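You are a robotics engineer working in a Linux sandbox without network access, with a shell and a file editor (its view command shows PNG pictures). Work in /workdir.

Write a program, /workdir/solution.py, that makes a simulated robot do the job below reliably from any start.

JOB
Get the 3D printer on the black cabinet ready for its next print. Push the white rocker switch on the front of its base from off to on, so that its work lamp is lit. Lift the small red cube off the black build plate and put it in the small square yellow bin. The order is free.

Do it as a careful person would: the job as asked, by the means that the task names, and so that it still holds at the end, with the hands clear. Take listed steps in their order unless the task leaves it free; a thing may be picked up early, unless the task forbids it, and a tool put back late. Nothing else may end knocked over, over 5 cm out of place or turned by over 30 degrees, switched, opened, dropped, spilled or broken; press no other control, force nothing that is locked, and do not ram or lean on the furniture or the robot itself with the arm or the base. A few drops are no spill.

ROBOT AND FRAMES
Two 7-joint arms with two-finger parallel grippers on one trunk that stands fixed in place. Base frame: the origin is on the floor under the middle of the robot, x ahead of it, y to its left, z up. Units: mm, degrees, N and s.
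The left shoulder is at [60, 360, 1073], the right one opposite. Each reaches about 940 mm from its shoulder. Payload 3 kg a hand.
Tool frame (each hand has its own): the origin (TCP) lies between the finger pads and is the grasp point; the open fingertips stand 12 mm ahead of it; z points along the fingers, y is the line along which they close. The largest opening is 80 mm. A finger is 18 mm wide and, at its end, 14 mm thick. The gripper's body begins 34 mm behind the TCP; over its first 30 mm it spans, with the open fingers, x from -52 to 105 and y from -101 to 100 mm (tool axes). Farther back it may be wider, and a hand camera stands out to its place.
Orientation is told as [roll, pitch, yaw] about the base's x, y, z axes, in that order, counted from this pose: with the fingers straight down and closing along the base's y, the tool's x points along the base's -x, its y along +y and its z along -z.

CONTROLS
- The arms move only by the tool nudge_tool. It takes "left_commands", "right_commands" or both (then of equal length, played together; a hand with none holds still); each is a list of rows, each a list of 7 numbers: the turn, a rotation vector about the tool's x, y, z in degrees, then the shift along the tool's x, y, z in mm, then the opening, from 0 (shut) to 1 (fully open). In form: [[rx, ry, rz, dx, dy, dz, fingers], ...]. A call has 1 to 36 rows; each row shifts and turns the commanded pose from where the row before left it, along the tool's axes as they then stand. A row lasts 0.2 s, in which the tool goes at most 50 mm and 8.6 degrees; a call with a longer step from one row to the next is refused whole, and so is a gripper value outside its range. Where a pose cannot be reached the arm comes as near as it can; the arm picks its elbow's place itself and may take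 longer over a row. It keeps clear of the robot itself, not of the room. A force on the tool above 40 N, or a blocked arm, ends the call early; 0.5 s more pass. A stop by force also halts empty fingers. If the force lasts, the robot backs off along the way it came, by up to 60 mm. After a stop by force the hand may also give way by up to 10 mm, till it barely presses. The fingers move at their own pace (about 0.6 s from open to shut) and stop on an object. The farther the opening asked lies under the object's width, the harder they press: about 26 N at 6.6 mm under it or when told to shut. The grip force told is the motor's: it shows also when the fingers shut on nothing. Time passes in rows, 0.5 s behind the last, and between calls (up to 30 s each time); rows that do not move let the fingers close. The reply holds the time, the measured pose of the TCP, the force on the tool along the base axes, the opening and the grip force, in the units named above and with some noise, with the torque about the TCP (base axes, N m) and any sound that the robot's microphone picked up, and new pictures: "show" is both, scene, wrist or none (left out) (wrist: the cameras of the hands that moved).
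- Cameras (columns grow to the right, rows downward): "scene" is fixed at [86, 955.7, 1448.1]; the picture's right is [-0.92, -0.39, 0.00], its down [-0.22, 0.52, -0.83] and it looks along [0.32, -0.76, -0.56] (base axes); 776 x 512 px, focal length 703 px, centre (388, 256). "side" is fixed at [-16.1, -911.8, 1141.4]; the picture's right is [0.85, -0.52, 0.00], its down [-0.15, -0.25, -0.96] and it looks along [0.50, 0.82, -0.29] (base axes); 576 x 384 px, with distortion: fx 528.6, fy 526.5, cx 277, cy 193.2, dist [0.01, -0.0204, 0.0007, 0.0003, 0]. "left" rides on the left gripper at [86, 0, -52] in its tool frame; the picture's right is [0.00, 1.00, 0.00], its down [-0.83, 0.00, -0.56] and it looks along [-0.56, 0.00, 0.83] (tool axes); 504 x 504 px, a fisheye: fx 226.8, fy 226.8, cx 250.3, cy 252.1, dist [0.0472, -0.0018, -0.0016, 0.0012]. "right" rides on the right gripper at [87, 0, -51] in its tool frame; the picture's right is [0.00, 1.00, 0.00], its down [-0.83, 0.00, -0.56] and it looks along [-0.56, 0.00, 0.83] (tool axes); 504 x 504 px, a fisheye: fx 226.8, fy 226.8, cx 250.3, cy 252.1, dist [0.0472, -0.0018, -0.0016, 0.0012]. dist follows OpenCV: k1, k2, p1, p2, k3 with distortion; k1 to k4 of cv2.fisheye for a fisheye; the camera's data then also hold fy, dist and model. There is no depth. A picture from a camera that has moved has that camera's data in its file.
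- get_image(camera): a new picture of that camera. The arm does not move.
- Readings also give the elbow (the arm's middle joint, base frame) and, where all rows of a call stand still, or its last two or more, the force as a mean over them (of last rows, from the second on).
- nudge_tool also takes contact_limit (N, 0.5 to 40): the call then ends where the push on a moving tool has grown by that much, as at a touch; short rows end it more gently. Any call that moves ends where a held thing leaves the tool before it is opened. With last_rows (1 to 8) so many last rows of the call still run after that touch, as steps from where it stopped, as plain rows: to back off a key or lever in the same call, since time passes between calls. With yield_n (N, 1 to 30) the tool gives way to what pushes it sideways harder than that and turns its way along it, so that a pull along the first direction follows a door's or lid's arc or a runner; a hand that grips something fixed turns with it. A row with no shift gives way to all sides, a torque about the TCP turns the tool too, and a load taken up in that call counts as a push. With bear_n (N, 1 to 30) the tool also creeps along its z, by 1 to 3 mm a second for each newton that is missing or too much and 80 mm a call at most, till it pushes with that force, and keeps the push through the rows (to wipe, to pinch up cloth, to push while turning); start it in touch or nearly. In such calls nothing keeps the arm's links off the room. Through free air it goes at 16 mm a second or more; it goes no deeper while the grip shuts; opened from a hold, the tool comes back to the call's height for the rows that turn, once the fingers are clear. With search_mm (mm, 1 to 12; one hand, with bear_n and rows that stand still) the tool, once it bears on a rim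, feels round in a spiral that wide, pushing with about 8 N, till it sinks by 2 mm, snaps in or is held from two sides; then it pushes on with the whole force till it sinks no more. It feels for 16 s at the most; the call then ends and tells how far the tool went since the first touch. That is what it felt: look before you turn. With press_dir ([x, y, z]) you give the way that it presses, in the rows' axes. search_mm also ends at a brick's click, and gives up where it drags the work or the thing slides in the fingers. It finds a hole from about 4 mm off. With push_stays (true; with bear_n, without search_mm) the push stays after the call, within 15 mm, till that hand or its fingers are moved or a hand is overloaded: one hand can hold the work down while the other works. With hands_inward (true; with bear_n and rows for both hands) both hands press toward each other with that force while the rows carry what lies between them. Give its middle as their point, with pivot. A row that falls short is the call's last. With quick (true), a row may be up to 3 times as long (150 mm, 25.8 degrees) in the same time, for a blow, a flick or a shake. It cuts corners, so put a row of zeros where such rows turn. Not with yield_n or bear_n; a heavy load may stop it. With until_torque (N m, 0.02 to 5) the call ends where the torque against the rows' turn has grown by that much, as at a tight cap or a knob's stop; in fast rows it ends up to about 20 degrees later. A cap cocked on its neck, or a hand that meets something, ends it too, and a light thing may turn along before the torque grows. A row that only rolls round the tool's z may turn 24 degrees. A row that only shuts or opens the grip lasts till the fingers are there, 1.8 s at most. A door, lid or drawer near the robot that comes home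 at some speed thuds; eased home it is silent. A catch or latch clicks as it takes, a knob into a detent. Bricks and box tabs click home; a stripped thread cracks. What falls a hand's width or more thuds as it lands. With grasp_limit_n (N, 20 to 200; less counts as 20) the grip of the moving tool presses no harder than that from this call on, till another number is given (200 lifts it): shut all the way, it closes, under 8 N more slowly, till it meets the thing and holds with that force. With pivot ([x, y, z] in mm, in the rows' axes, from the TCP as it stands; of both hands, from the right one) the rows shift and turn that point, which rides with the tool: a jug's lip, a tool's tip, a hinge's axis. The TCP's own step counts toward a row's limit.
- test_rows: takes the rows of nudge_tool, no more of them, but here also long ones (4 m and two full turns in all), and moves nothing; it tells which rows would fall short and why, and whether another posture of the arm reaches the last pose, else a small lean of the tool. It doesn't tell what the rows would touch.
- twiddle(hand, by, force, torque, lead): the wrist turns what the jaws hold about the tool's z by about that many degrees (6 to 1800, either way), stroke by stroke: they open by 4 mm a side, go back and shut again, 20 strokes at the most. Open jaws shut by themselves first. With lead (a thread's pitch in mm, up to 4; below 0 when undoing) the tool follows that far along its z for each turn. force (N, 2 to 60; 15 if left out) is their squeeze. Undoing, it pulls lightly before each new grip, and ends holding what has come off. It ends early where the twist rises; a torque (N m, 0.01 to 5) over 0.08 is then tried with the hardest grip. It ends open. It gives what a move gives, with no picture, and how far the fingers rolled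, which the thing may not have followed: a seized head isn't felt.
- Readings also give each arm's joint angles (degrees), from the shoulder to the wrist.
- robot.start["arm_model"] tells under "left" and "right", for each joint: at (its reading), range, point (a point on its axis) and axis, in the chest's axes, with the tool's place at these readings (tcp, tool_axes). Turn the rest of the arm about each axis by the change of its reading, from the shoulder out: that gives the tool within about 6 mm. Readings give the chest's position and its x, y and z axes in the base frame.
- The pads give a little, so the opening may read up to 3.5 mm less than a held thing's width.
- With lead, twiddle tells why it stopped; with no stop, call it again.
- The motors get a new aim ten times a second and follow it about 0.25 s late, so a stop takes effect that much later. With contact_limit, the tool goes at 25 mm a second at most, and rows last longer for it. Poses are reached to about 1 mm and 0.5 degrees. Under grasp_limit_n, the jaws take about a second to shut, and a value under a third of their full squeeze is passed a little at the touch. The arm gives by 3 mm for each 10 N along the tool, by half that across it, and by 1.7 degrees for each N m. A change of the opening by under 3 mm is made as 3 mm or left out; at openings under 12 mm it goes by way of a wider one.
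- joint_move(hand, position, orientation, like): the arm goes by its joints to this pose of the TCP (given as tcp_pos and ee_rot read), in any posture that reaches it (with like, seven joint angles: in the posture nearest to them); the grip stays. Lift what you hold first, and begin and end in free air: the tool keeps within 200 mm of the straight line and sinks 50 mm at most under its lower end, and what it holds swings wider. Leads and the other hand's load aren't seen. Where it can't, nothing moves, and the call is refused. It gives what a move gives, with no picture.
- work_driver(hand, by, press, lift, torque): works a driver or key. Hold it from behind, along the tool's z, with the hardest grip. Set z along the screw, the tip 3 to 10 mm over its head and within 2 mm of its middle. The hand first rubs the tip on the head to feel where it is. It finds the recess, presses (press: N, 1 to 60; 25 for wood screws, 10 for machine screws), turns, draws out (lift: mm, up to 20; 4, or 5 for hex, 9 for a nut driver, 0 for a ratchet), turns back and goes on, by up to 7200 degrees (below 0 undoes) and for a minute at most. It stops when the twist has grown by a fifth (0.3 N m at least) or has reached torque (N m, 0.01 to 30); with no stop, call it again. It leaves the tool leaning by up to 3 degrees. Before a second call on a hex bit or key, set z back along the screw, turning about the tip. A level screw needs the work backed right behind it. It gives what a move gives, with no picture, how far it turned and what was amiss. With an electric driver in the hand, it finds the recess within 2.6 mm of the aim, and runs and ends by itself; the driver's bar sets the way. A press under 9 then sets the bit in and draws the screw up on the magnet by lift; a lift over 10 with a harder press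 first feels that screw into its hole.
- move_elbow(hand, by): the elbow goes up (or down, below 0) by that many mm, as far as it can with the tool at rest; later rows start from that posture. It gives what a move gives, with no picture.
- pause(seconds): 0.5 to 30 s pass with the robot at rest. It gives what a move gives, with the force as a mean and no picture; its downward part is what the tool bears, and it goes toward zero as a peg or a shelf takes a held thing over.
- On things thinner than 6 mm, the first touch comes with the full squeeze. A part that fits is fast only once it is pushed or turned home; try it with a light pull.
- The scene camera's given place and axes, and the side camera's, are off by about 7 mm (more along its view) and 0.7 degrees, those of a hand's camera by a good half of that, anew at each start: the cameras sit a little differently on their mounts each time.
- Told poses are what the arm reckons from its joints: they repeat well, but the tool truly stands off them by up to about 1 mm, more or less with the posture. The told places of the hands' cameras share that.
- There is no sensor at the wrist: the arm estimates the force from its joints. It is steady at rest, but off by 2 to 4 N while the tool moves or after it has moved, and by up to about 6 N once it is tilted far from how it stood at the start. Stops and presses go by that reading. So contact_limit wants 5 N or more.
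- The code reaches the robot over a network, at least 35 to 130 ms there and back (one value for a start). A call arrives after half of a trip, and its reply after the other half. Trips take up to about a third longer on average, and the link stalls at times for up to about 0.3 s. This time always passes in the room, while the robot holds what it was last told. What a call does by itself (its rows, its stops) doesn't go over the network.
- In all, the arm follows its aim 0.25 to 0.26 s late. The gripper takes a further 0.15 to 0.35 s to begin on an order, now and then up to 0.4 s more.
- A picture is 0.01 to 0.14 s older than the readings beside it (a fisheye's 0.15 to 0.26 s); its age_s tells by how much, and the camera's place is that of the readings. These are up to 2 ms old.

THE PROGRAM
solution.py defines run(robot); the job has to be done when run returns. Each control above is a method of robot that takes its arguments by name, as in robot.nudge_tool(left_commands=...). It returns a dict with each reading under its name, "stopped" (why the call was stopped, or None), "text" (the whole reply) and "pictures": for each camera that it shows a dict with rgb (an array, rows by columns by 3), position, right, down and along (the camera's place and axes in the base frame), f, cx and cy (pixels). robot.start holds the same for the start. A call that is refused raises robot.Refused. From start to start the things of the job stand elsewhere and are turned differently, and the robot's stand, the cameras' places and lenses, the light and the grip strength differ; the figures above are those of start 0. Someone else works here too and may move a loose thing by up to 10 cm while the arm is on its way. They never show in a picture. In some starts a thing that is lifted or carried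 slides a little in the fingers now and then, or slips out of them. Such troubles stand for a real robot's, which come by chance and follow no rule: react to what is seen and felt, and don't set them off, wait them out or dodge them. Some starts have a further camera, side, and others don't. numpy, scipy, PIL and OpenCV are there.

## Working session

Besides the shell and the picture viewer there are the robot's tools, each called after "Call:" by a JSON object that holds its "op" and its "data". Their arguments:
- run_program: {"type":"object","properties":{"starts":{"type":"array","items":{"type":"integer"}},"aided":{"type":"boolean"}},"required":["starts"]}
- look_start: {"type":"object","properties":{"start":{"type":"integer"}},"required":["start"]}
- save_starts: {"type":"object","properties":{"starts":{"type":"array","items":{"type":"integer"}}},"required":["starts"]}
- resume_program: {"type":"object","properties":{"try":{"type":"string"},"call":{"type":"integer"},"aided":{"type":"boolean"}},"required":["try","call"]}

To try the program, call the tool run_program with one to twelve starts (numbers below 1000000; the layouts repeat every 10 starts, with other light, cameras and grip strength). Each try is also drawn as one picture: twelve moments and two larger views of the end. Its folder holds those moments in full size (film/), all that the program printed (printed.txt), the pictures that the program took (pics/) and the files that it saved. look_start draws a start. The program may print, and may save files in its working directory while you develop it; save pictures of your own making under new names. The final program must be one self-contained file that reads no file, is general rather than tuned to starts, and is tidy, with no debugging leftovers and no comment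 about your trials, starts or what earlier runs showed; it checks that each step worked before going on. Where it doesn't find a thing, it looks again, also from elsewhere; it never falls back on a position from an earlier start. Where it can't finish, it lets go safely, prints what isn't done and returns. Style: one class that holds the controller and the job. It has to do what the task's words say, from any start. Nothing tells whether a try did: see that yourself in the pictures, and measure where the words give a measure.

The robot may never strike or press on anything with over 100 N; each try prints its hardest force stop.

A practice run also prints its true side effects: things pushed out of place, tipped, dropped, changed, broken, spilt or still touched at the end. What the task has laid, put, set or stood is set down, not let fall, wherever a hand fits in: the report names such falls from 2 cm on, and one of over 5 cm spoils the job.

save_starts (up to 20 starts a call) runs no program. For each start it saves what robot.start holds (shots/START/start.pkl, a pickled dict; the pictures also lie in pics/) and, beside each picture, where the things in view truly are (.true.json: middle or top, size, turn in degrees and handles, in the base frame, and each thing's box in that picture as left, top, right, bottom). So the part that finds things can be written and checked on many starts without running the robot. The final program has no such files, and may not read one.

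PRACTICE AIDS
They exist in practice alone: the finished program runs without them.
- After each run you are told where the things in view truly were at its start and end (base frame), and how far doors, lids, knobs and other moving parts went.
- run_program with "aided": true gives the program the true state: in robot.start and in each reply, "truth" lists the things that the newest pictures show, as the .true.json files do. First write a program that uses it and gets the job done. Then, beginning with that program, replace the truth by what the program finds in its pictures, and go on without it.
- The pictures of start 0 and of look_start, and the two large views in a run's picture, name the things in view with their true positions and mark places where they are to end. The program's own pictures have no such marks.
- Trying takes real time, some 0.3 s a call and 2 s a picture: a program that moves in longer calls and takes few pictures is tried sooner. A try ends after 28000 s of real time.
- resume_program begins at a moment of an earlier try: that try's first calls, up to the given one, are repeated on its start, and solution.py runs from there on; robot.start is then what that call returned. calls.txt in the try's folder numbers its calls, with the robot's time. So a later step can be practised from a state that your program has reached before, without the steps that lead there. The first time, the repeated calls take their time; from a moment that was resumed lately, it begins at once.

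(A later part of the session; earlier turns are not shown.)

```bash
cd /workdir; sed -n 1,420p solution.py
```

```text
"""Get the 3D printer ready: switch its work lamp on and put the red cube into the yellow bin.

The hand cameras find the printer, and all further work is done in the printer's own frame:
origin on the cabinet top, x into the printer, y to its left, z up; mm and degrees.
A pose is a pair (position, rotation matrix); a box is (x0, x1, y0, y1, z0, z1).
"""
import itertools

import cv2
import numpy as np
from scipy.spatial.transform import Rotation

DOWN = np.diag([-1.0, 1.0, -1.0])
UP = np.array([0.0, 0.0, 1.0])
INWARD = np.array([1.0, 0.0, 0.0])
FULL_GAP = 80.0
CORNERS = np.array(list(itertools.product((-0.5, 0.5), repeat=3)))
EDGES = np.array([(i, j) for i in range(8) for j in range(i) if i ^ j in (1, 2, 4)])

# The loose things: size, range of hue, least saturation and the most misfit of the outline, in pixels.
UPRIGHT, TILTED = 2.0, 4.0
CUBE = {"name": "cube", "size": np.array([25.0, 25.0, 25.0]), "hue": (-28, 13), "saturation": 0.27,
        "misfit": TILTED}
BIN = {"name": "bin", "size": np.array([84.0, 84.0, 40.0]), "hue": (32, 68), "saturation": 0.55,
       "misfit": UPRIGHT}
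BIN_WALL = 3.0

# The printer's shape.
PIVOT = np.array([0.0, -130.0, 48.0])
ROCKER_OFF, ROCKER_ON = -12.0, 12.0
ROCKER_REST = 20.0  # the TCP's height over the pivot when the fingertips rest on the pressed rocker
CABINET = (-135, 470, -330, 410, -50, 0)
BASE = (12, 450, -190, 197, 0, 80)
PLATE = (128, 426, -149, 149, 122, 134.4)
BED_TRAVEL = 240  # how far the bed is drawn out from its rear stop at most
BED_EDGE = np.array([116.0, 85.0, 130.5])  # the TCP when leaning fingertips hold the bed against that stop
BED_PARTS = [PLATE, (110, 128, -140, 20, 131, 134.4), (190, 370, -60, 68, 110, 122)]
ROD_RADIUS = 6.0
RODS = [(183.5, 183.5, -200, 230, z, z) for z in (191.5, 226.5)]
FIXED_PARTS = [
    CABINET, BASE,
    (-45, 450, -23, -13, 95, 105),      # right rail of the bed
    (-45, 450, 22, 32, 95, 105),        # left rail of the bed
    (-45, 12, -10, 18, 45, 80),         # arm under the rails
    (-52, -38, -34, 44, 45, 112),       # front bracket of the rails
    (-92, -52, -10, 18, 58, 86),        # belt knob
    (19, 29, -30, 38, 80, 110),         # middle bracket of the rails
    (-14, 12, -152, -102, 28, 58),      # ledge with the lamp switch
    (-20, 200, -290, -190, 0, 110),     # control panel and purge bin
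    (60, 88, 197, 212, 30, 62),         # power switch
    (95, 215, 197, 375, 0, 40),         # coil of cable
    (130, 215, 225, 300, 0, 150),       # leads up to the gantry
    (125, 260, 190, 285, 130, 260),     # left end of the gantry
    (99, 200, -200, -120, 150, 500),    # print head and feed tube
    (147, 168, -135, 285, 249, 400),    # print head cable
    (184, 450, -200, 260, 186, 700),    # gantry and portal
    (-330, 450, -700, -310, 0, 185),    # desk beside the cabinet
]

# The printer's look: flat patches and their colours.
BEIGE, SHADED, DARK, GREEN = (180, 165, 138), (130, 120, 95), (42, 36, 33), (48, 64, 53)
WHITE = (190, 185, 178)
PRINTER_LOOK = [
    ((14, 96, -178, -43, 80, 80), BEIGE), ((17, 55, 59, 184, 80, 80), BEIGE),
    ((45, 110, 174, 190, 80, 80), BEIGE), ((67, 129, 68, 161, 80, 80), SHADED),
    ((15, 15, -95, -50, 22, 70), SHADED), ((16, 16, 62, 177, 22, 30), SHADED),
    ((6, 12, -95, -60, 4, 4), DARK), ((-2, 4, 69, 179, 4, 4), DARK),
    ((-86, -16, 65, 180, 0, 0), DARK), ((-114, -34, -194, -134, 0, 0), DARK),
    ((115, 121, 74, 144, 122, 122), BEIGE), ((131, 137, 70, 140, 132, 132), DARK),
    ((98, 104, -121, -56, 133, 133), BEIGE), ((117, 123, -125, -72, 134, 134), DARK),
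    ((141, 166, -110, 130, 134, 134), DARK),
    ((-6, 6, -119, -107, 45, 45), GREEN), ((-6, 6, -136, -128, 55, 55), WHITE),
    ((-52, -46, -32, 32, 110, 110), GREEN), ((27, 34, -26, 38, 98, 98), GREEN),
    ((-87, -80, -4, 8, 82, 82), (160, 115, 50)),
    ((0, 0, -224, -208, 51, 51), (210, 110, 105)), ((18, 18, -224, -208, 67, 67), (125, 190, 135)),
    ((2, 2, -262, -246, 51, 51), WHITE),
]
LABEL_LOOK = [
    ((115.5, 124.5, -62, 2, 134.4, 134.4), WHITE), ((113, 126, -110, -70, 134.4, 134.4), DARK),
    ((113, 126, 9, 16, 134.4, 134.4), DARK), ((128.5, 140, -62, 2, 134.4, 134.4), DARK),
    ((111.5, 111.5, -62, 2, 134.4, 134.4), DARK),
]

# The hand behind the fingers, in tool axes: slices (z, x0, x1, half width) of each part.
HAND_PARTS = [
    [(-34, -19, 19, 100), (-80, -32, 32, 102), (-105, -32, 32, 102)],
    [(-45, -52, -29, 21), (-87, -52, -29, 21)],
    [(-33.2, 89, 90, 22), (-48.4, 67, 100, 22), (-55.6, 60, 105, 22), (-100, 20, 70, 22)],
    [(-105, -50, 50, 50), (-170, -60, 60, 60), (-200, -90, 90, 90), (-290, -90, 90, 90)],
]
FINGER = [(12, 9, 14), (-6, 9, 15), (-22, 10.5, 26.5), (-34, 10.5, 26.5)]  # z, half width, thickness
CAMERA = np.array([86.0, 0.0, -52.0])

# Grasps, the best first: the hand's lean, and how far the TCP is behind and above the cube's middle.
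GRASPS = [(20, 0, 9), (0, 0, 9), (35, 3, 7), (45, 5, 7), (53, 7, 7), (53, 9, 7.5), (53, 11, 8),
          (52, 13, 8), (28, 3, 10), (15, 0, 12), (0, 0, 12), (38, 6, 12)]
GRASP_GAP = 48.0
SLACK = 20.0  # how much lower than reckoned a held cube may hang
PAST_RAILS = 70.0  # up to this y the cube is carried over the plate, not over the gap between the rails
# Places from which to look for a thing: TCP, lean and heading of the hand.
LOOKOUTS = [((10, 40, 335), 25, 0), ((80, 40, 225), 53, 0), ((-20, 270, 300), 0, 0),
            ((-10, 40, 280), -15, 0), ((10, -60, 300), 10, 0), ((90, 330, 330), 10, -60)]


class PrinterJob:
    """The controller and the job. A step that goes wrong raises RuntimeError and is tried anew."""

    def __init__(self, robot):
        self.robot = robot
        self.state = dict(robot.start)
        self.origin, self.axes = np.zeros(3), np.eye(3)
        self.gap = {"left": FULL_GAP, "right": FULL_GAP}
        self.mount_error = {"left": np.zeros(3), "right": np.zeros(3)}
        self.bed = 0.0                   # how far the bed is drawn out
        self.seen = {}                   # name -> (x, y, z, yaw) where a loose thing was last seen
        self.held = None                 # corners of the held cube, in tool axes
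        self.regrasps = 0
        self.random = np.random.default_rng(0)

    # ---------------------------------------------------------------- geometry

    @staticmethod
    def about(axis, degrees):
        """Rotation matrices about one axis, for one angle or for many."""
        return Rotation.from_rotvec(np.multiply.outer(degrees, np.eye(3)["xyz".index(axis)]),
                                    degrees=True).as_matrix()

    def aim(self, lean, heading=0.0):
        """The tool's rotation with the fingers leaning from straight down toward a heading."""
        return self.about("z", heading) @ self.about("y", -lean) @ DOWN

    def placed(self, points, spots):
        """The points carried to each spot (x, y, z, yaw): spots by points by 3."""
        spots = np.atleast_2d(spots)
        return points @ self.about("z", spots[:, 3]).transpose(0, 2, 1) + spots[:, None, :3]

    @staticmethod
    def between(way, step, turn):
        """Poses along a way of poses, at most step mm and turn degrees apart."""
        poses = [way[0]]
        for (p, r), (q, s) in zip(way, way[1:]):
            spin = Rotation.from_matrix(r.T @ s).as_rotvec(degrees=True)
            count = int(np.ceil(max(np.linalg.norm(q - p) / step, np.linalg.norm(spin) / turn, 1)))
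            for part in np.arange(1, count + 1) / count:
                poses.append((p + (q - p) * part,
                              r @ Rotation.from_rotvec(spin * part, degrees=True).as_matrix()))
        return poses

    def search(self, score, centre, span, count=2000):
        """The best-scoring parameters within centre +- span, and their score."""
        centre, span = np.asarray(centre, float), np.asarray(span, float)
        trials = centre + span * self.random.uniform(-1, 1, (count, len(span)))
        for spread in 0.2 * 0.68 ** np.arange(13):
            scores = np.concatenate([score(trials[i:i + 1000]) for i in range(0, len(trials), 1000)])
            best = trials[np.argsort(-scores)[:30]]
            noise = self.random.normal(size=(20 * len(best), len(span)))
            trials = np.vstack([best, np.repeat(best, 20, axis=0) + spread * span * noise])
            trials = np.clip(trials, centre - span, centre + span)
        return best[0], scores.max()

    # --------------------------------------------------------------- clearance

    @staticmethod
    def skin(slices, spacing):
        """Points on the surface of a part given by slices (z, x0, x1, y0, y1)."""
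        points = []
        for a, b in zip(np.array(slices, float), np.array(slices[1:], float)):
            for z, x0, x1, y0, y1 in np.linspace(a, b, int(np.abs(b - a).max() / spacing) + 2):
                xs = np.linspace(x0, x1, int((x1 - x0) / spacing) + 2)
                ys = np.linspace(y0, y1, int((y1 - y0) / spacing / 2) + 2)
                points += [(x, y, z) for x in xs for y in ys
                           if z == slices[0][0] or x in (x0, x1) or y in (y0, y1)]
        return np.array(points)

    def hand_points(self, gap, spacing):
        """Points on the hand's surface, in tool axes."""
        parts = [self.skin([(z, x0, x1, -half, half) for z, x0, x1, half in part],
                           spacing if part[0][0] > -100 else 20) for part in HAND_PARTS]
        finger = self.skin([(z, -half, half, gap / 2, gap / 2 + thick) for z, half, thick in FINGER],
                           spacing)
        return np.vstack(parts + [finger, finger * (1, -1, 1)])

    @staticmethod
    def box_distance(points, boxes):
        """Distance of each point from the nearest box; negative inside one."""
        nearest = np.full(points.shape[:-1], np.inf)
        for box in np.reshape(boxes, (-1, 3, 2)):
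            out = np.maximum(box[:, 0] - points, points - box[:, 1])
            nearest = np.minimum(nearest, np.linalg.norm(np.maximum(out, 0), axis=-1)
                                 + np.minimum(out.max(axis=-1), 0))
        return nearest

    def bed_parts(self, bed):
        """The bed's boxes when it is drawn out so far; the plate comes first."""
        return np.array(BED_PARTS) - (bed, bed, 0, 0, 0, 0)

    def room(self, points, bed=None):
        """Distance of each point from the printer, its surroundings and the bin."""
        boxes = np.vstack([FIXED_PARTS, self.bed_parts(self.bed if bed is None else bed)])
        room = np.minimum(self.box_distance(points, boxes), self.box_distance(points, RODS) - ROD_RADIUS)
        if "bin" in self.seen:
            half, _, top = BIN["size"] / 2
            inner = half - BIN_WALL
            walls = [(-half, half, inner, half, -top, top), (inner, half, -half, half, -top, top)]
            local = (points - self.seen["bin"][:3]) @ self.about("z", self.seen["bin"][3])
            local[..., :2] = np.abs(local[..., :2])
            room = np.minimum(room, self.box_distance(local, walls))
        return room

    def clearance(self, poses, points, bed=None):
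        """The least room that tool points have at any of the poses."""
        return self.room(np.array([p + points @ r.T for p, r in poses]), bed).min()

    # ------------------------------------------------------------------ motion

    def pose(self, hand):
        turn = Rotation.from_euler("xyz", self.state[hand + "_ee_rot"], degrees=True).as_matrix() @ DOWN
        return (self.state[hand + "_tcp_pos"] - self.origin) @ self.axes, self.axes.T @ turn

    def rows(self, hand, way, step, turn):
        poses = self.between([self.pose(hand), *way], step, turn)
        return [[*Rotation.from_matrix(r.T @ s).as_rotvec(degrees=True).tolist(),
                 *((q - p) @ r).tolist(), self.gap[hand] / FULL_GAP]
                for (p, r), (q, s) in zip(poses, poses[1:])]

    def play(self, hand, rows, **options):
        """Run rows and come to rest; tell why the arm was stopped, if it was."""
        rows = rows + [[0, 0, 0, 0, 0, 0, self.gap[hand] / FULL_GAP]]
        for first in range(0, len(rows), 36):
            reply = self.robot.nudge_tool(**{hand + "_commands": rows[first:first + 36]}, **options)
            self.state.update(reply)
            if reply["stopped"]:
                return reply["stopped"]
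        return None

    def move(self, hand, way, step=25.0):
        """Go along a way through free air."""
        for leg, tolerance in ((way, 3), (way[-1:], 8)):
            stopped = self.play(hand, self.rows(hand, leg, step, 6.0))
            if stopped:
                raise RuntimeError(f"the {hand} hand was {stopped}")
            miss = np.linalg.norm(self.pose(hand)[0] - way[-1][0])
            if miss < tolerance:
                return
            if miss > 25:
                break
        raise RuntimeError(f"the {hand} hand fell short of its goal")

    def feel(self, hand, goal, step, limit):
        """Go straight toward a pose until a touch; tell whether there was one."""
        return self.play(hand, self.rows(hand, [goal], step, 3.0), contact_limit=limit) is not None

    def set_gap(self, hand, gap):
        self.gap[hand] = gap
        self.play(hand, [[0, 0, 0, 0, 0, 0, gap / FULL_GAP]] * 2)

    def holding(self):
        """Whether the left fingers are shut on something as wide as the cube."""
        if self.gap["left"] > 0 or not 18 < self.state["left_finger_gap"] < 38:
            self.held = None
        return self.held is not None

    def in_reach(self, hand, way):
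        reply = self.robot.test_rows(**{hand + "_commands": self.rows(hand, way, 80.0, 20.0)})
        return "fall short" not in reply["text"]

    def route(self, hand, goal, then=()):
        """The most direct clear way to a pose from which the arm can go on to others, or None."""
        start = self.pose(hand)
        points = self.hand_points(max(self.gap[hand], self.state[hand + "_finger_gap"]), 10)
        if hand == "left" and self.holding():
            points = np.vstack([points, self.held, self.held - SLACK * UP @ goal[1]])
        ways = [[goal]]
        for lift, back in itertools.product((0, 30, 70, 130, 200), (0, 40, 100)):
            height = max(start[0][2], goal[0][2]) + lift
            ways.append([(np.array([p[0] - back, p[1], height]), r) for p, r in (start, goal)] + [goal])
        ways.sort(key=lambda way: len(self.between([start, *way], 10, 3)))
        ends = [(p, self.clearance([(p, r)], points)) for p, r in (start, goal)]
        for margin, way in itertools.product((14, 7), ways):
            if all(self.clearance([(p, r)], points)
                   > min(margin, *(room - 2 + 0.15 * np.linalg.norm(p - q) for q, room in ends))
                   for p, r in self.between([start, *way], 15, 5)):
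                if self.in_reach(hand, [*way, *then]):
                    return way
        return None

    def travel(self, hand, goal, then=()):
        """Go to a pose by a clear way; tell whether there was one."""
        way = self.route(hand, goal, then)
        if way:
            self.move(hand, way, 18.0 if hand == "left" and self.holding() else 30.0)
        return way is not None

    # ------------------------------------------------------------------ vision

    def look(self, hand):
        """A new picture of a hand's camera, with the camera's place in the working frame."""
        view = dict(self.robot.get_image(camera=hand)["pictures"][hand])
        axes = np.array([view["right"], view["down"], view["along"]])
        view["position"] = (view["position"] + self.mount_error[hand] @ axes - self.origin) @ self.axes
        view["axes"] = axes @ self.axes
        view["tone"] = cv2.GaussianBlur(np.log(view["rgb"].astype(np.float32) + 25), (0, 0), 0.7)
        return view

    @staticmethod
    def lens(view, angle):
        """The fisheye's image radius, in focal lengths, at an angle off its axis."""
        return angle * np.polyval([*view["dist"][::-1], 1], angle ** 2)

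    def project(self, view, points):
        local = ((points - view["position"]) @ view["axes"].T).astype(np.float32)
        radius = np.maximum(np.hypot(local[..., 0], local[..., 1]), 1e-9)
        scale = self.lens(view, np.arctan2(radius, local[..., 2])) / radius
        return local[..., :2] * scale[..., None] * (view["f"], view["fy"]) + (view["cx"], view["cy"])

    def rays(self, view, pixels):
        flat = (pixels - (view["cx"], view["cy"])) / (view["f"], view["fy"])
        radius = np.maximum(np.linalg.norm(flat, axis=1), 1e-9)
        table = np.linspace(0, 1.6, 400)
        angle = np.interp(radius, self.lens(view, table), table)
        return np.column_stack([flat * (np.sin(angle) / radius)[:, None], np.cos(angle)]) @ view["axes"]

    @staticmethod
    def tones(view, pixels):
        return cv2.remap(view["tone"], pixels.astype(np.float32), None, cv2.INTER_LINEAR)

    def likeness(self, view, points, colours):
        """Correlation of a model's colours with the picture, for each placing of its points."""
        pixels = self.project(view, points)
        off_centre = np.linalg.norm(pixels - (view["cx"], view["cy"]), axis=-1) / view["f"]
        shown = ((off_centre < 1.15) & (pixels[..., 1] > 0)
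                 & (pixels[..., 1] < view["cy"] + 0.23 * view["fy"]))[..., None]
        seen = self.tones(view, pixels)
        mean = (seen * shown).sum(1, keepdims=True) / np.maximum(shown.sum(1, keepdims=True), 1)
        seen = (seen - mean) * shown
        model = np.log(colours + 25.0)
        model -= model.mean(0)
        return (seen * model).sum((1, 2)) / np.sqrt((seen ** 2).sum((1, 2)) * (model ** 2).sum() + 1)

    @staticmethod
    def patch_points(patches):
        """Points spread over coloured patches, and their colours."""
        points, colours = [], []
        for box, colour in patches:
            low, high = np.reshape(box, (3, 2)).T
            counts = np.minimum((high - low) // 8 + 1 + (high > low), (3, 6, 3)).astype(int)
            grid = list(itertools.product(*map(np.linspace, low, high, counts)))
            points += grid
            colours += [colour] * len(grid)
        return np.array(points), np.array(colours)

    def calibrate(self, hand):
        """Find where the camera sits, by the edges between the open fingers and their dark pads."""
        self.mount_error[hand] = np.zeros(3)
        view, (position, turn) = self.look(hand), self.pose(hand)
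        y = self.state[hand + "_finger_gap"] / 2 + 8.5
        side = np.linspace((9, y, -3), (9, y, 9), 10)
        back = np.linspace((-6, y, -4.5), (8, y, -4.5), 10)
        light = np.vstack([side + (0, 0.7, 0), back + (0, 0.5, -0.5)])
        dark = np.vstack([side - (0, 0.7, 0), back - (0, 0.5, -0.5)])
        light, dark = (position + np.vstack([p, p * (1, -1, 1)]) @ turn.T for p in (light, dark))

        def contrast(errors):
            shifts = (errors @ view["axes"])[:, None]
            step = (self.tones(view, self.project(view, light - shifts))
                    - self.tones(view, self.project(view, dark - shifts)))
            step = step.reshape(len(errors), 4, -1, 3).mean(2)
            return (np.sqrt(np.maximum(step[:, ::2].mean(2), 0)).sum(1)
                    + np.sqrt(np.abs(step[:, 1::2]).mean(2)).sum(1))

        self.mount_error[hand], score = self.search(contrast, np.zeros(3), (12, 12, 20), 20000)
        return score > 2.6

    def find_printer(self):
        """Survey the room with both hands and take the printer's frame as the working frame."""
        points, colours = self.patch_points(PRINTER_LOOK)
        for x, y, z, lean in ((490, 200, 980, 15), (450, 260, 1060, 25), (430, 180, 1000, 0)):
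            for hand, side in (("right", -1), ("left", 1)):
                self.move(hand, [(np.array([x, side * y, z], float), self.aim(lean))])
            if not all([self.calibrate(hand) for hand in self.gap]):
                continue
            views = [self.look(hand) for hand in self.gap]

            def score(spots):
                model = self.placed(points, spots)
                return np.mean([self.likeness(view, model, colours) for view in views], axis=0)

            rough, _ = self.search(score, (600, 0, 600, 0), (200, 300, 120, 35), 20000)
            spot, likeness = self.search(score, rough, (25, 25, 25, 6))
            if likeness > 0.7:
                self.origin, self.axes = spot[:3], self.about("z", spot[3])
                return
        raise RuntimeError("the printer was not found")

    def fit_rocker(self, views, span, least):
        """Fit the rocker's face with its O and I: its slope, and its offset from PIVOT."""
        x, y = (grid.ravel() for grid in np.meshgrid(np.arange(-9, 9.5, 0.75), np.arange(-9, 9.1, 0.75)))
        x, y = (values[(np.abs(y) < 6) | (x < 0)] for values in (x, y))
        ring = np.hypot(x + 4.25, y) - 2.35
        bar = np.hypot(np.maximum(np.abs(x - 5.5) - 2.45, 0), y)
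        ink = np.exp(-ring ** 2) + np.exp(-bar ** 2)
        grey = 20 + 200 * (1 - 0.4 * ink) / (1 + np.exp(2.5 * (np.abs(y) - 6.85)))
        colours = np.repeat(grey[:, None], 3, axis=1)
        marks = np.abs(y) < 5
        fits = []
        for slope in (ROCKER_OFF, ROCKER_ON):
            face = PIVOT + np.column_stack([x, y, np.full_like(x, 7)]) @ self.about("y", slope).T

            def score(offsets):
                model = face + offsets[:, None]
                return np.mean([self.likeness(view, model[:, part], colours[part])
                                for view in views for part in (marks, slice(None))], axis=0)

            fits.append((*self.search(score, np.zeros(3), (span,) * 3, 300 * span)[::-1], slope))
        likeness, offset, slope = max(fits, key=lambda fit: fit[0])
        if likeness < least:
            raise RuntimeError("the lamp switch was not recognised")
        return slope, offset

    def outlines(self, view, thing):
```

```bash
cd /workdir; sed -n 420,827p solution.py; for s in 120 121 122 123 124 125 126 127 128 129; do cmp solution.py runs/041_start$s/solution.py && echo "$s same file: $(cat runs/041_start$s/printed.txt)"; done
```

```text
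    def outlines(self, view, thing):
        """The blobs of a thing's colour: the rays of each one's outline, and its area in pixels."""
        rgb = cv2.resize(view["rgb"], None, fx=2, fy=2, interpolation=cv2.INTER_CUBIC)
        hue, saturation, value = cv2.split(cv2.cvtColor(rgb.astype(np.float32) / 255, cv2.COLOR_RGB2HSV))
        hue = (hue + 180) % 360 - 180
        coloured = (hue > thing["hue"][0]) & (hue < thing["hue"][1]) & (saturation > thing["saturation"])
        chroma = saturation * value * coloured
        mask = chroma > np.maximum(np.where(saturation > 0.65, 0.05, 0.1),
                                   0.35 * cv2.dilate(chroma, np.ones((9, 9))))
        mask = cv2.morphologyEx(mask.astype(np.uint8), cv2.MORPH_OPEN, np.ones((3, 3)))
        blobs = []
        for contour in cv2.findContours(mask, cv2.RETR_EXTERNAL, cv2.CHAIN_APPROX_NONE)[0]:
            area = cv2.contourArea(contour) / 4
            if area > 30:
                picked = contour[np.linspace(0, len(contour) - 1, 60).astype(int), 0]
                blobs.append((self.rays(view, picked / 2 - 0.25), area))
        return blobs

    def misfit(self, view, rays, thing, spots):
        """How far, in pixels, an outline lies from the thing's own outline at each spot."""
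        corners = self.placed(CORNERS * thing["size"], spots) - view["position"]
        planes = np.cross(corners[:, EDGES[:, 0]], corners[:, EDGES[:, 1]])
        planes *= -np.sign(planes @ corners.mean(1)[:, :, None]) / np.linalg.norm(planes, axis=2)[..., None]
        bounding = (planes @ corners.transpose(0, 2, 1)).max(2) < 1e-3
        outside = np.where(bounding[..., None], planes @ rays.T, -1).max(1) * view["f"]
        return np.expm1(np.log1p(np.abs(outside)).mean(1))

    def coverage(self, view, area, thing, spot):
        """A blob's area as a share of what the thing would cover at a spot."""
        corners = self.project(view, self.placed(CORNERS * thing["size"], spot)[0])
        return area / cv2.contourArea(cv2.convexHull(corners.astype(np.float32)))

    def blob_at(self, view, thing, spot, within):
        """The largest blob of the thing's colour that is seen within so many mm of a spot, or None."""
        near = []
        for rays, area in self.outlines(view, thing):
            middle = rays.mean(0) / np.linalg.norm(rays.mean(0))
            if np.linalg.norm(np.cross(middle, spot[:3] - view["position"])) < within:
                near.append((rays, area))
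        return max(near, key=lambda blob: blob[1], default=None)

    def fit(self, sightings, thing, guess, span):
        """The spot near a guess that best fits some (view, rays, area) sightings, and its misfit."""
        spot, score = self.search(
            lambda spots: -np.mean([self.misfit(view, rays, thing, spots) for view, rays, _ in sightings], 0),
            guess, span, 3000)
        return spot, -score

    def without_notches(self, view, rays):
        """An outline without the notches that shadows and the fingers cut into it."""
        pixels = self.project(view, view["position"] + 100 * rays).astype(np.float32)
        hull = cv2.convexHull(pixels)
        return rays[[cv2.pointPolygonTest(hull, pixel, True) < 3 for pixel in pixels.tolist()]]

    def still_there(self, thing, spot, within):
        """Whether a new picture shows the thing within so many mm of a spot; depth counts less."""
        view = self.look("left")
        blob = self.blob_at(view, thing, spot, 40)
        if blob is None:
            return False
        sighting = (view, self.without_notches(view, blob[0]), blob[1])
        shift = self.fit([sighting], thing, spot, (40, 40, 3, 20))[0][:3] - spot[:3]
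        sight = spot[:3] - view["position"]
        return np.linalg.norm(shift - 0.7 * sight * (shift @ sight) / (sight @ sight)) < within

    def supports(self, thing):
        """The boxes on which a thing may stand."""
        if thing is BIN:
            return [CABINET]
        return [self.bed_parts(self.bed)[0], BASE, CABINET]

    def candidates(self, view, thing):
        """Spots at which one picture may show the thing, the likeliest first."""
        found = []
        for (rays, area), support in itertools.product(self.outlines(view, thing), self.supports(thing)):
            middle, height = rays.mean(0), support[5] + thing["size"][2] / 2
            reach = (height - view["position"][2]) / middle[2]
            spot = np.append(view["position"] + middle * reach, 0)
            if (reach > 0 and self.box_distance(spot[:3], support) < thing["size"][2]
                    and 0.45 < self.coverage(view, area, thing, spot) < 2.2
                    and self.room(np.linspace(view["position"], spot[:3], 100)).min() > -5):
                spot, misfit = self.fit([(view, rays, area)], thing, spot, (25, 15, 1, 50))
                if misfit < 2.5:
                    found.append((misfit, spot))
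        return [spot for _, spot in sorted(found, key=lambda item: item[0])]

    def view_of(self, target, asides):
        """Bring the left camera to where it has a free sight of a target, and look."""
        points = self.hand_points(GRASP_GAP, 10)
        for distance, slant, aside in itertools.product((190, 240, 300), (20, 0, 40, 55, 65, 74, 81), asides):
            turn = self.aim(np.clip(slant - 18, -10, 53))
            eye = target + self.about("y", -slant) @ (0, aside, distance)
            pose = (eye - turn @ CAMERA, turn)
            if (self.room(np.linspace(eye, target + 12 * UP, 60)[:-4]).min() > 8
                    and self.clearance([pose], points) > 12 and self.travel("left", pose)):
                return self.look("left")
        return None

    def measure(self, thing, guess):
        """The thing's spot from two close views around a guess, or None if it isn't there."""
        sightings = []
        for asides in ((60, 85, 35), (-20, 0, -45)):
            view = self.view_of(guess[:3], asides)
            blob = view and self.blob_at(view, thing, guess, 40)
            if not blob:
                return None
            sightings.append((view, *blob))
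        spot, misfit = self.fit(sightings, thing, guess, (35, 25, 15, 50))
        if misfit > thing["misfit"] or not all(0.6 < self.coverage(view, area, thing, spot) < 1.5
                                               for view, _, area in sightings):
            return None
        for support in self.supports(thing) if misfit < UPRIGHT else ():
            if abs(self.box_distance(spot[:3], support) - thing["size"][2] / 2) < thing["size"][2] / 5:
                spot[2] = support[5] + thing["size"][2] / 2
                return (spot + self.fit(sightings, thing, spot, (8, 8, 0, 10))[0]) / 2
        return spot

    def find(self, thing):
        """Look for a loose thing, first from here and then from one lookout after another."""
        for lookout in [None] + LOOKOUTS:
            if lookout and not self.travel("left", (np.array(lookout[0], float), self.aim(*lookout[1:]))):
                continue
            for guess in self.candidates(self.look("left"), thing)[:2]:
                spot = guess if thing is CUBE and self.in_bin(guess) else self.measure(thing, guess)
                if spot is not None:
                    self.seen[thing["name"]] = spot
                    return spot
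        raise LookupError(f"the {thing['name']} was not found")

    def measure_bed(self):
        """Measure how far the bed is drawn out, by the label on the plate's tab."""
        points, colours = self.patch_points(LABEL_LOOK)
        for y, z in ((20, 290), (60, 340)):
            if self.travel("left", (np.array([60 - self.bed, y, z]), self.aim(15))):
                view = self.look("left")
                shift, likeness = self.search(
                    lambda shifts: self.likeness(view, points + shifts[:, None], colours),
                    (-self.bed, 0, 0), (150, 8, 0), 4000)
                if likeness > 0.7:
                    self.bed = -shift[0]
                    return
        raise RuntimeError("the build plate was not found")

    # ------------------------------------------------------------- lamp switch

    def rocker_views(self, offsets):
        views = []
        for offset in offsets:
            self.move("right", [(PIVOT + offset, self.aim(-8))])
            views.append(self.look("right"))
        return views

    def switch_lamp_on(self):
        """Press the rocker's raised far end until it is seen to lie the other way."""
        turn = self.aim(-8)
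        left, right, close = (-5, 60, 75), (-5, -45, 75), (-5, 0, 58)
        self.set_gap("right", 0.0)
        if not self.travel("right", (PIVOT + (-10, 0, 100), turn)):
            raise RuntimeError("there is no clear way to the lamp switch")
        slope, offset = self.fit_rocker(self.rocker_views((right, left, close)), 15, 0.65)
        self.origin = self.origin + self.axes @ offset
        for x, limit in ((-3.5, 14), (-3.5, 24), (-5, 30), (-2, 30)):
            if slope == ROCKER_ON:
                break
            self.move("right", [(PIVOT + (x - 1.5, 0, 40), turn)], 10)
            self.move("right", [(PIVOT + (x - 1, 0, 27), turn)], 4)
            self.feel("right", (PIVOT + (x + 0.5, 0, 12), turn), 1.5, limit)
            height_error = self.pose("right")[0][2] - PIVOT[2] - ROCKER_REST
            self.move("right", [(PIVOT + (x - 1.5, 0, 40), turn)], 8)
            slope, _ = self.fit_rocker(self.rocker_views((close,)), 3, 0.5)
            if slope == ROCKER_ON and abs(height_error) < 7:
                self.origin = self.origin + height_error * UP
        return slope == ROCKER_ON

    # -------------------------------------------------------------------- bed

    def draw_bed(self, goal):
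        """Draw the bed out along its rails with the shut fingertips pressed on the plate."""
        turn = self.aim(40)
        for _ in range(4):
            self.measure_bed()
            if self.bed > goal - 8:
                return
            stroke = (self.bed - goal) * INWARD
            cube_y = self.seen["cube"][1]
            touch = np.array([PLATE[0] + 15 - self.bed, 0 if abs(cube_y) > 42 else cube_y + 42, PLATE[5] + 15])
            self.set_gap("left", 0.0)
            if not self.travel("left", (touch - 16 * turn[:, 2], turn), [(touch + stroke, turn)]):
                raise RuntimeError("there is no clear way to the build plate")
            self.move("left", [(touch + 9 * UP, turn)], 4)
            if self.feel("left", (touch - 7 * UP, turn), 2.0, 6):
                start = self.pose("left")[0]
                if not self.play("left", self.rows("left", [(start - 8 * UP, turn)], 2.0, 3.0)):
                    self.feel("left", (self.pose("left")[0] + stroke, turn), 5.0, 16)
                self.bed -= self.pose("left")[0][0] - start[0]
                self.play("left", self.rows("left", [(self.pose("left")[0] + 14 * UP, turn)], 4.0, 3.0))
            self.move("left", [(self.pose("left")[0] - 25 * turn[:, 2], turn)], 8)
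        raise RuntimeError("the bed does not slide as it should")

    def restore_bed(self):
        """Push a drawn-out bed back by its front edge; tell whether it is at its rear stop."""
        if self.bed == 0:
            return True
        self.measure_bed()
        self.set_gap("left", 0.0)
        turn = self.aim(40)
        start, near, beyond = ((BED_EDGE - bed * INWARD, turn) for bed in (self.bed + 18, 10, -12))
        if not self.travel("left", start, [beyond]):
            raise RuntimeError("there is no clear way to the bed's edge")
        self.feel("left", near, 5.0, 18)
        touched = self.feel("left", beyond, 1.5, 12)
        short = (BED_EDGE - self.pose("left")[0])[0]
        self.bed = min(self.bed, short)
        self.move("left", [(self.pose("left")[0] - 25 * turn[:, 2], turn)], 8)
        self.measure_bed()
        if touched and short < 5 and self.bed < 8:
            self.bed = 0
        return self.bed == 0

    # -------------------------------------------------------------------- cube

    def grasps(self, cube, bed):
        """Clear grasps of the cube, the best first; a fallen cube may also be taken askew."""
        points = self.hand_points(GRASP_GAP, 4)
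        square = (cube[3] + 45) % 90 - 45
        headings, rolls = [square, square - np.clip(square, -12, 12), square - 90, square + 90], [0]
        if cube[2] < PLATE[5]:
            headings += sorted(range(-105, 106, 15), key=lambda angle: abs((angle - square + 45) % 90 - 45))
            rolls += [-15, 15]
        for roll, heading, (lean, behind, above) in itertools.product(rolls, headings, GRASPS):
            turn = self.aim(lean, heading) @ self.about("x", roll)
            position = cube[:3] + self.about("z", heading) @ (-behind, 0, above)
            if abs(heading) < 110 and all(
                    self.clearance([(position - back * turn[:, 2], turn)], points, bed) > room
                    for back, room in ((0, 2.5), (15, 2.5), (30, 4), (45, 6))):
                yield position, turn

    def way_out(self, position, turn):
        """Where the steepest clear lift from a grasp ends."""
        points = self.hand_points(self.state["left_finger_gap"], 4)
        for share in (0, 0.3, 0.6):
            lift = 55 * ((1 - share) * UP - share * turn[:, 2])
            if all(self.clearance([(position + part * lift, turn)], points) > 3 + 5 * part
                   for part in np.linspace(0.2, 1, 5)):
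                return position + lift
        return position - 60 * turn[:, 2]

    def grip_is_firm(self):
        """Whether the held cube is still seen where the fingers took it."""
        position, turn = self.pose("left")
        return self.blob_at(self.look("left"), CUBE, position + turn @ self.held.mean(0), 9) is not None

    def pick(self, cube):
        """Take the cube and lift it; where the hand doesn't fit in, slide the bed instead."""
        for position, turn in itertools.islice(self.grasps(cube, self.bed), 6):
            standoff = (position - 45 * turn[:, 2], turn)
            if self.travel("left", standoff, [(position, turn)]):
                break
        else:
            self.make_room(cube)
            return
        if not self.still_there(CUBE, cube, 9):
            raise RuntimeError("the cube is no longer where it was")
        if self.feel("left", (position, turn), 4.0, 8):
            self.move("left", [(self.pose("left")[0] - 1.5 * turn[:, 2], turn)])
        reached = self.pose("left")[0]
        if np.linalg.norm(reached - position) < 7:
            self.set_gap("left", 0.0)
            self.held = (self.placed(CORNERS * CUBE["size"], cube)[0] - reached) @ turn
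        if self.holding():
            standoff = (self.way_out(reached, turn), turn)
            self.move("left", [standoff], 6)
            if self.regrasps >= 3 or self.grip_is_firm():
                return
            self.regrasps += 1
            self.feel("left", (reached, turn), 3.0, 6)
        self.set_gap("left", GRASP_GAP)
        self.move("left", [standoff], 6)
        raise RuntimeError("the cube did not sit well in the fingers")

    def make_room(self, cube):
        """Slide the bed to where the cube can be grasped with room to spare."""
        if cube[2] > PLATE[5]:
            for bed in np.arange(self.bed + 25, BED_TRAVEL, 20):
                if any(self.grasps(cube + (self.bed - bed, 0, 0, 0), bed)):
                    self.draw_bed(min(bed + 50, BED_TRAVEL))
                    return
        elif self.bed > 0 and any(self.grasps(cube, 0)):
            self.restore_bed()
            return
        raise RuntimeError("the hand does not fit in beside the cube")

    def settings(self, spot):
        """Clear poses that stand the held cube on a spot, the best first."""
        points = self.hand_points(self.state["left_finger_gap"] + 8, 5)
        found = []
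        for lean, heading in itertools.product((0, 10, 20, 28, 35), range(-100, 50, 10)):
            turn = self.aim(lean, heading)
            corners = self.held @ turn.T
            position = spot - (*corners.mean(0)[:2], corners[:, 2].min())
            drop = corners[:, 2].mean() - corners[:, 2].min() - CUBE["size"][2] / 2
            rooms = [self.clearance([(position + lift * UP, turn)], points) for lift in (0, 8, 30, 70)]
            if min(rooms[1:]) > 2 and rooms[0] > -3:
                found.append((min(*rooms, 10) - drop - abs(heading + 40) / 30, position, turn))
        return [(position, turn) for _, position, turn in sorted(found, key=lambda item: -item[0])]

    def lower(self, position, turn):
        """Lower the held cube until it rests; tell whether that is at about this pose."""
        for limit in (6, 9):
            self.feel("left", (position - 12 * UP, turn), 3.0, limit)
            if self.pose("left")[0][2] < position[2] + SLACK + 5 or not self.holding():
                return True
        return False

    def let_go(self):
        position, turn = self.pose("left")
        if self.holding():
            self.set_gap("left", self.state["left_finger_gap"] + 9)
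        self.move("left", [(position + 70 * UP, turn)], 8)

    def place(self):
        """Stand the held cube on the bin's floor, watching that the bin stays where it is."""
        spot = self.seen["bin"]
        position, turn = self.pose("left")
        aside = (np.array([position[0], PAST_RAILS, position[2]]), turn)
        if (position[1] < PAST_RAILS and position[2] > PLATE[5]
                and self.clearance([aside], self.hand_points(GRASP_GAP, 10)) > 2):
            self.travel("left", aside)
        for position, turn in self.settings(np.array([spot[0], spot[1], BIN_WALL]))[:8]:
            above = (position + (BIN["size"][2] + SLACK + 10) * UP, turn)
            if self.travel("left", above, [(position, turn)]):
                break
        else:
            raise RuntimeError("the hand does not fit in over the bin")
        if self.still_there(BIN, spot, 9):
            if self.lower(position, turn) and self.still_there(BIN, spot, 22):
                self.let_go()
                return
            self.move("left", [above], 8)
        self.find(BIN)

    def in_bin(self, cube):
        offset = (cube[:3] - self.seen["bin"][:3]) @ self.about("z", self.seen["bin"][3])
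        return bool(np.all(np.abs(offset) < BIN["size"] / 2 - (8, 8, 0)))

    def move_cube(self):
        """One round of looking, picking and placing; tell whether the cube was seen in the bin."""
        if not self.holding():
            self.set_gap("left", GRASP_GAP)
            if "bin" not in self.seen:
                self.find(BIN)
            cube = self.find(CUBE)
            if self.in_bin(cube):
                self.find(BIN)
                return self.in_bin(cube)
            self.pick(cube)
        if self.holding():
            self.place()
        return False

    def put_down(self):
        """Stand a cube that is still held on the printer's base."""
        if self.holding():
            for position, turn in self.settings(np.array([40.0, 120.0, BASE[5]])):
                if self.travel("left", (position + 45 * UP, turn)) and self.lower(position, turn):
                    self.let_go()
                    break
        return not self.holding()

    # --------------------------------------------------------------------- job

    def withdraw(self, hand):
        side = 1 if hand == "left" else -1
        rest = (np.array([400.0, side * 330.0, 1000.0]) - self.origin) @ self.axes
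        return self.travel(hand, (rest, self.axes.T @ DOWN))

    def attempt(self, step, times, *arguments):
        """Repeat a step until it tells of success, or until three searches have been in vain."""
        searches = 0
        for _ in range(times):
            try:
                if step(*arguments):
                    return True
            except (RuntimeError, LookupError, self.robot.Refused) as trouble:
                print(f"{step.__name__}: {trouble}")
                searches += isinstance(trouble, LookupError)
                if searches == 3:
                    break
        return False

    def run(self):
        try:
            self.find_printer()
        except (RuntimeError, self.robot.Refused) as trouble:
            print(f"Not done: the lamp is not switched on and the cube is not in the bin ({trouble}).")
            return
        done = {"the lamp is not switched on": self.attempt(self.switch_lamp_on, 3)}
        self.attempt(self.withdraw, 2, "right")
        done["the cube is not in the bin"] = self.attempt(self.move_cube, 20)
        done["the cube is still held"] = self.attempt(self.put_down, 2)
        done["the bed is not slid back"] = self.attempt(self.restore_bed, 4)
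        done["the hands are not clear"] = all([self.attempt(self.withdraw, 2, hand) for hand in self.gap])
        missing = [text for text, success in done.items() if not success]
        print("Not done: " + "; ".join(missing) + "." if missing else "Done.")


def run(robot):
    PrinterJob(robot).run()
120 same file: Done.
121 same file: Done.
122 same file: Done.
123 same file: Done.
124 same file: Done.
125 same file: Done.
126 same file: Done.
127 same file: Done.
128 same file: Done.
129 same file: Done.
```

View /workdir/runs/041_start121/film.png

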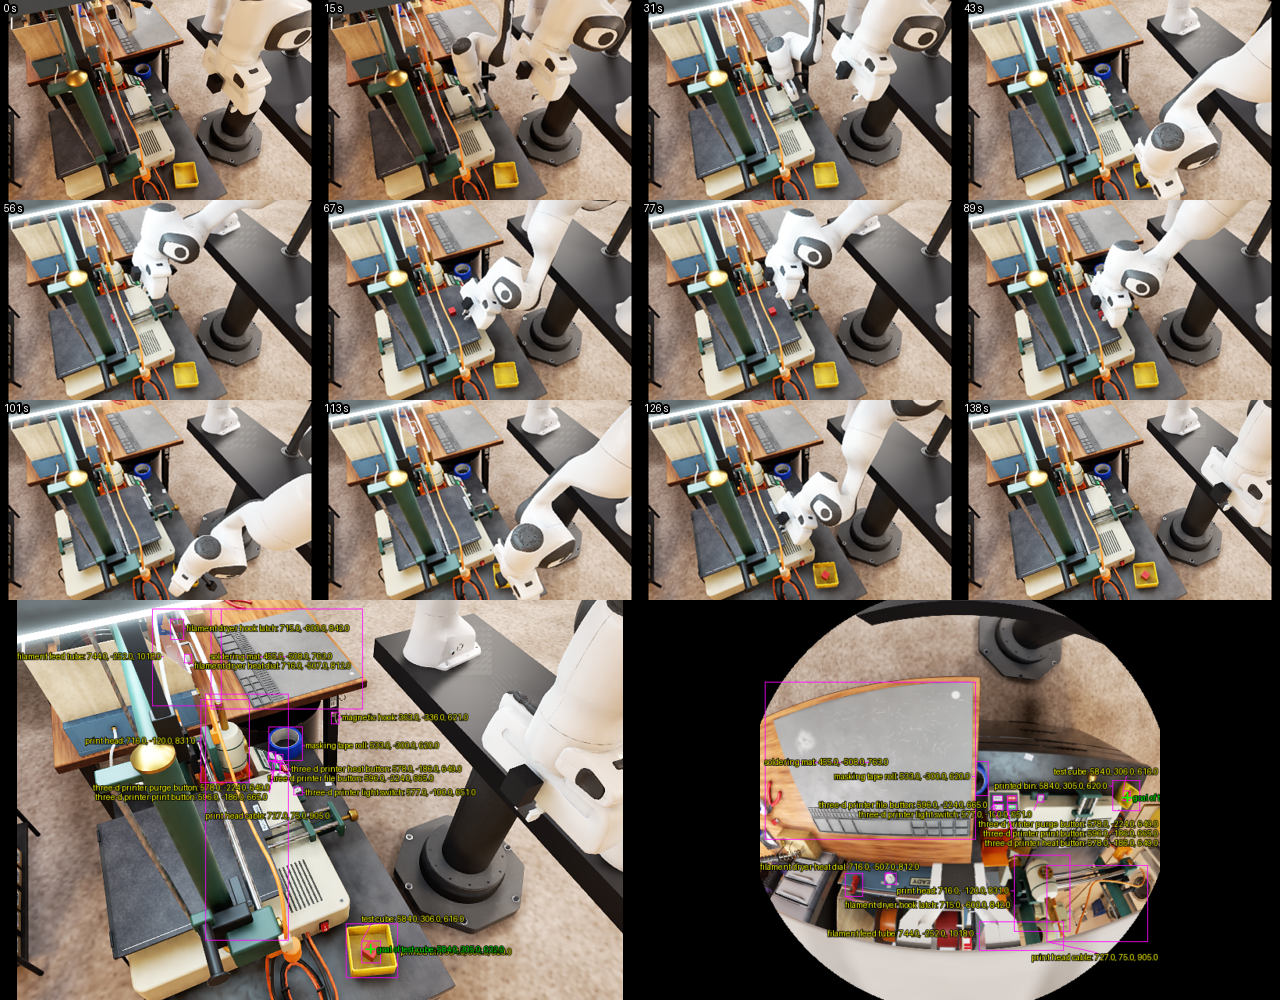

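View /workdir/runs/041_start124/film.png

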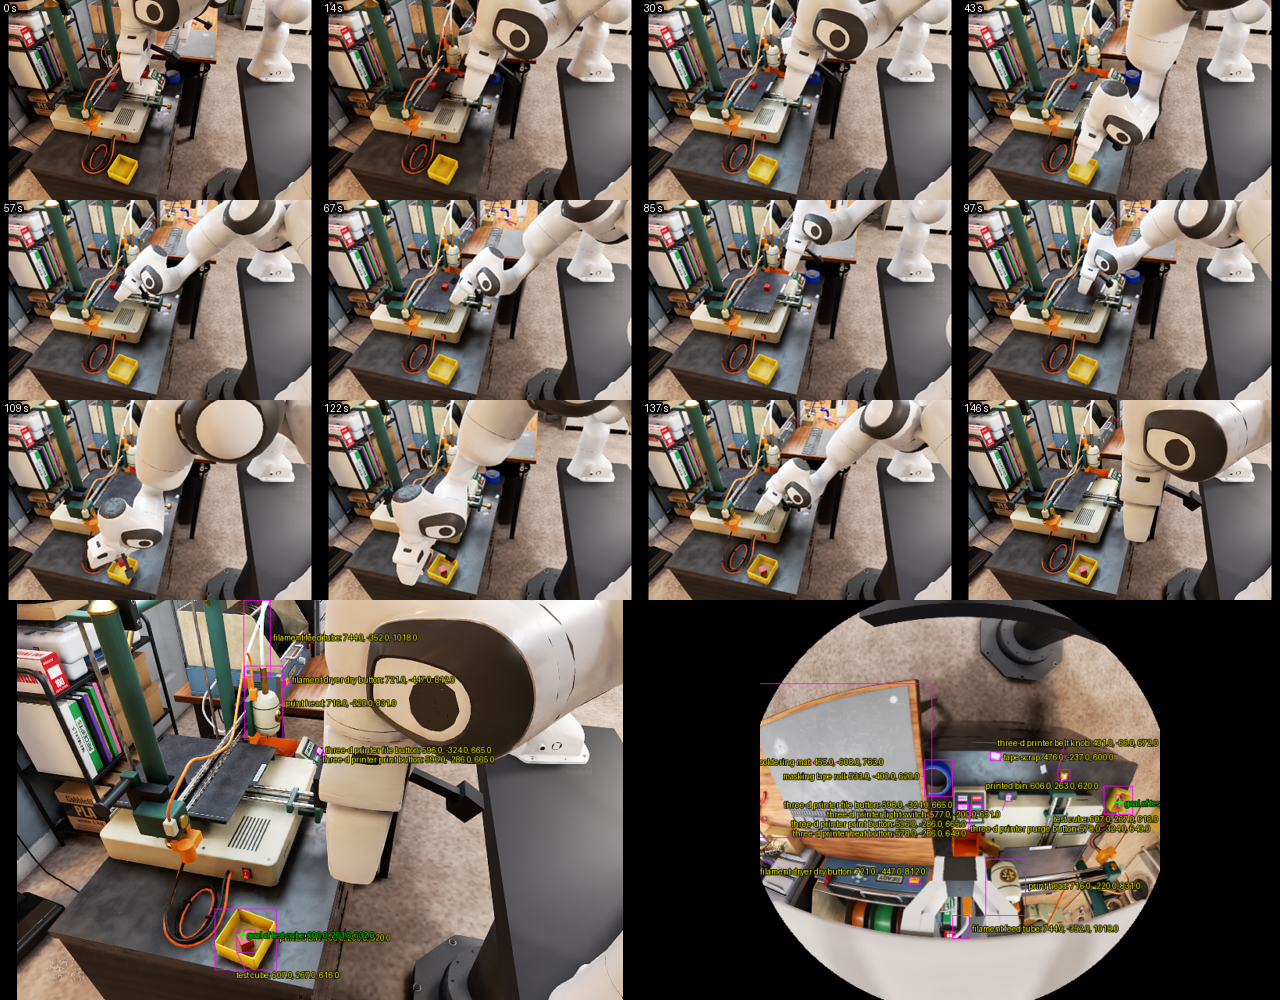

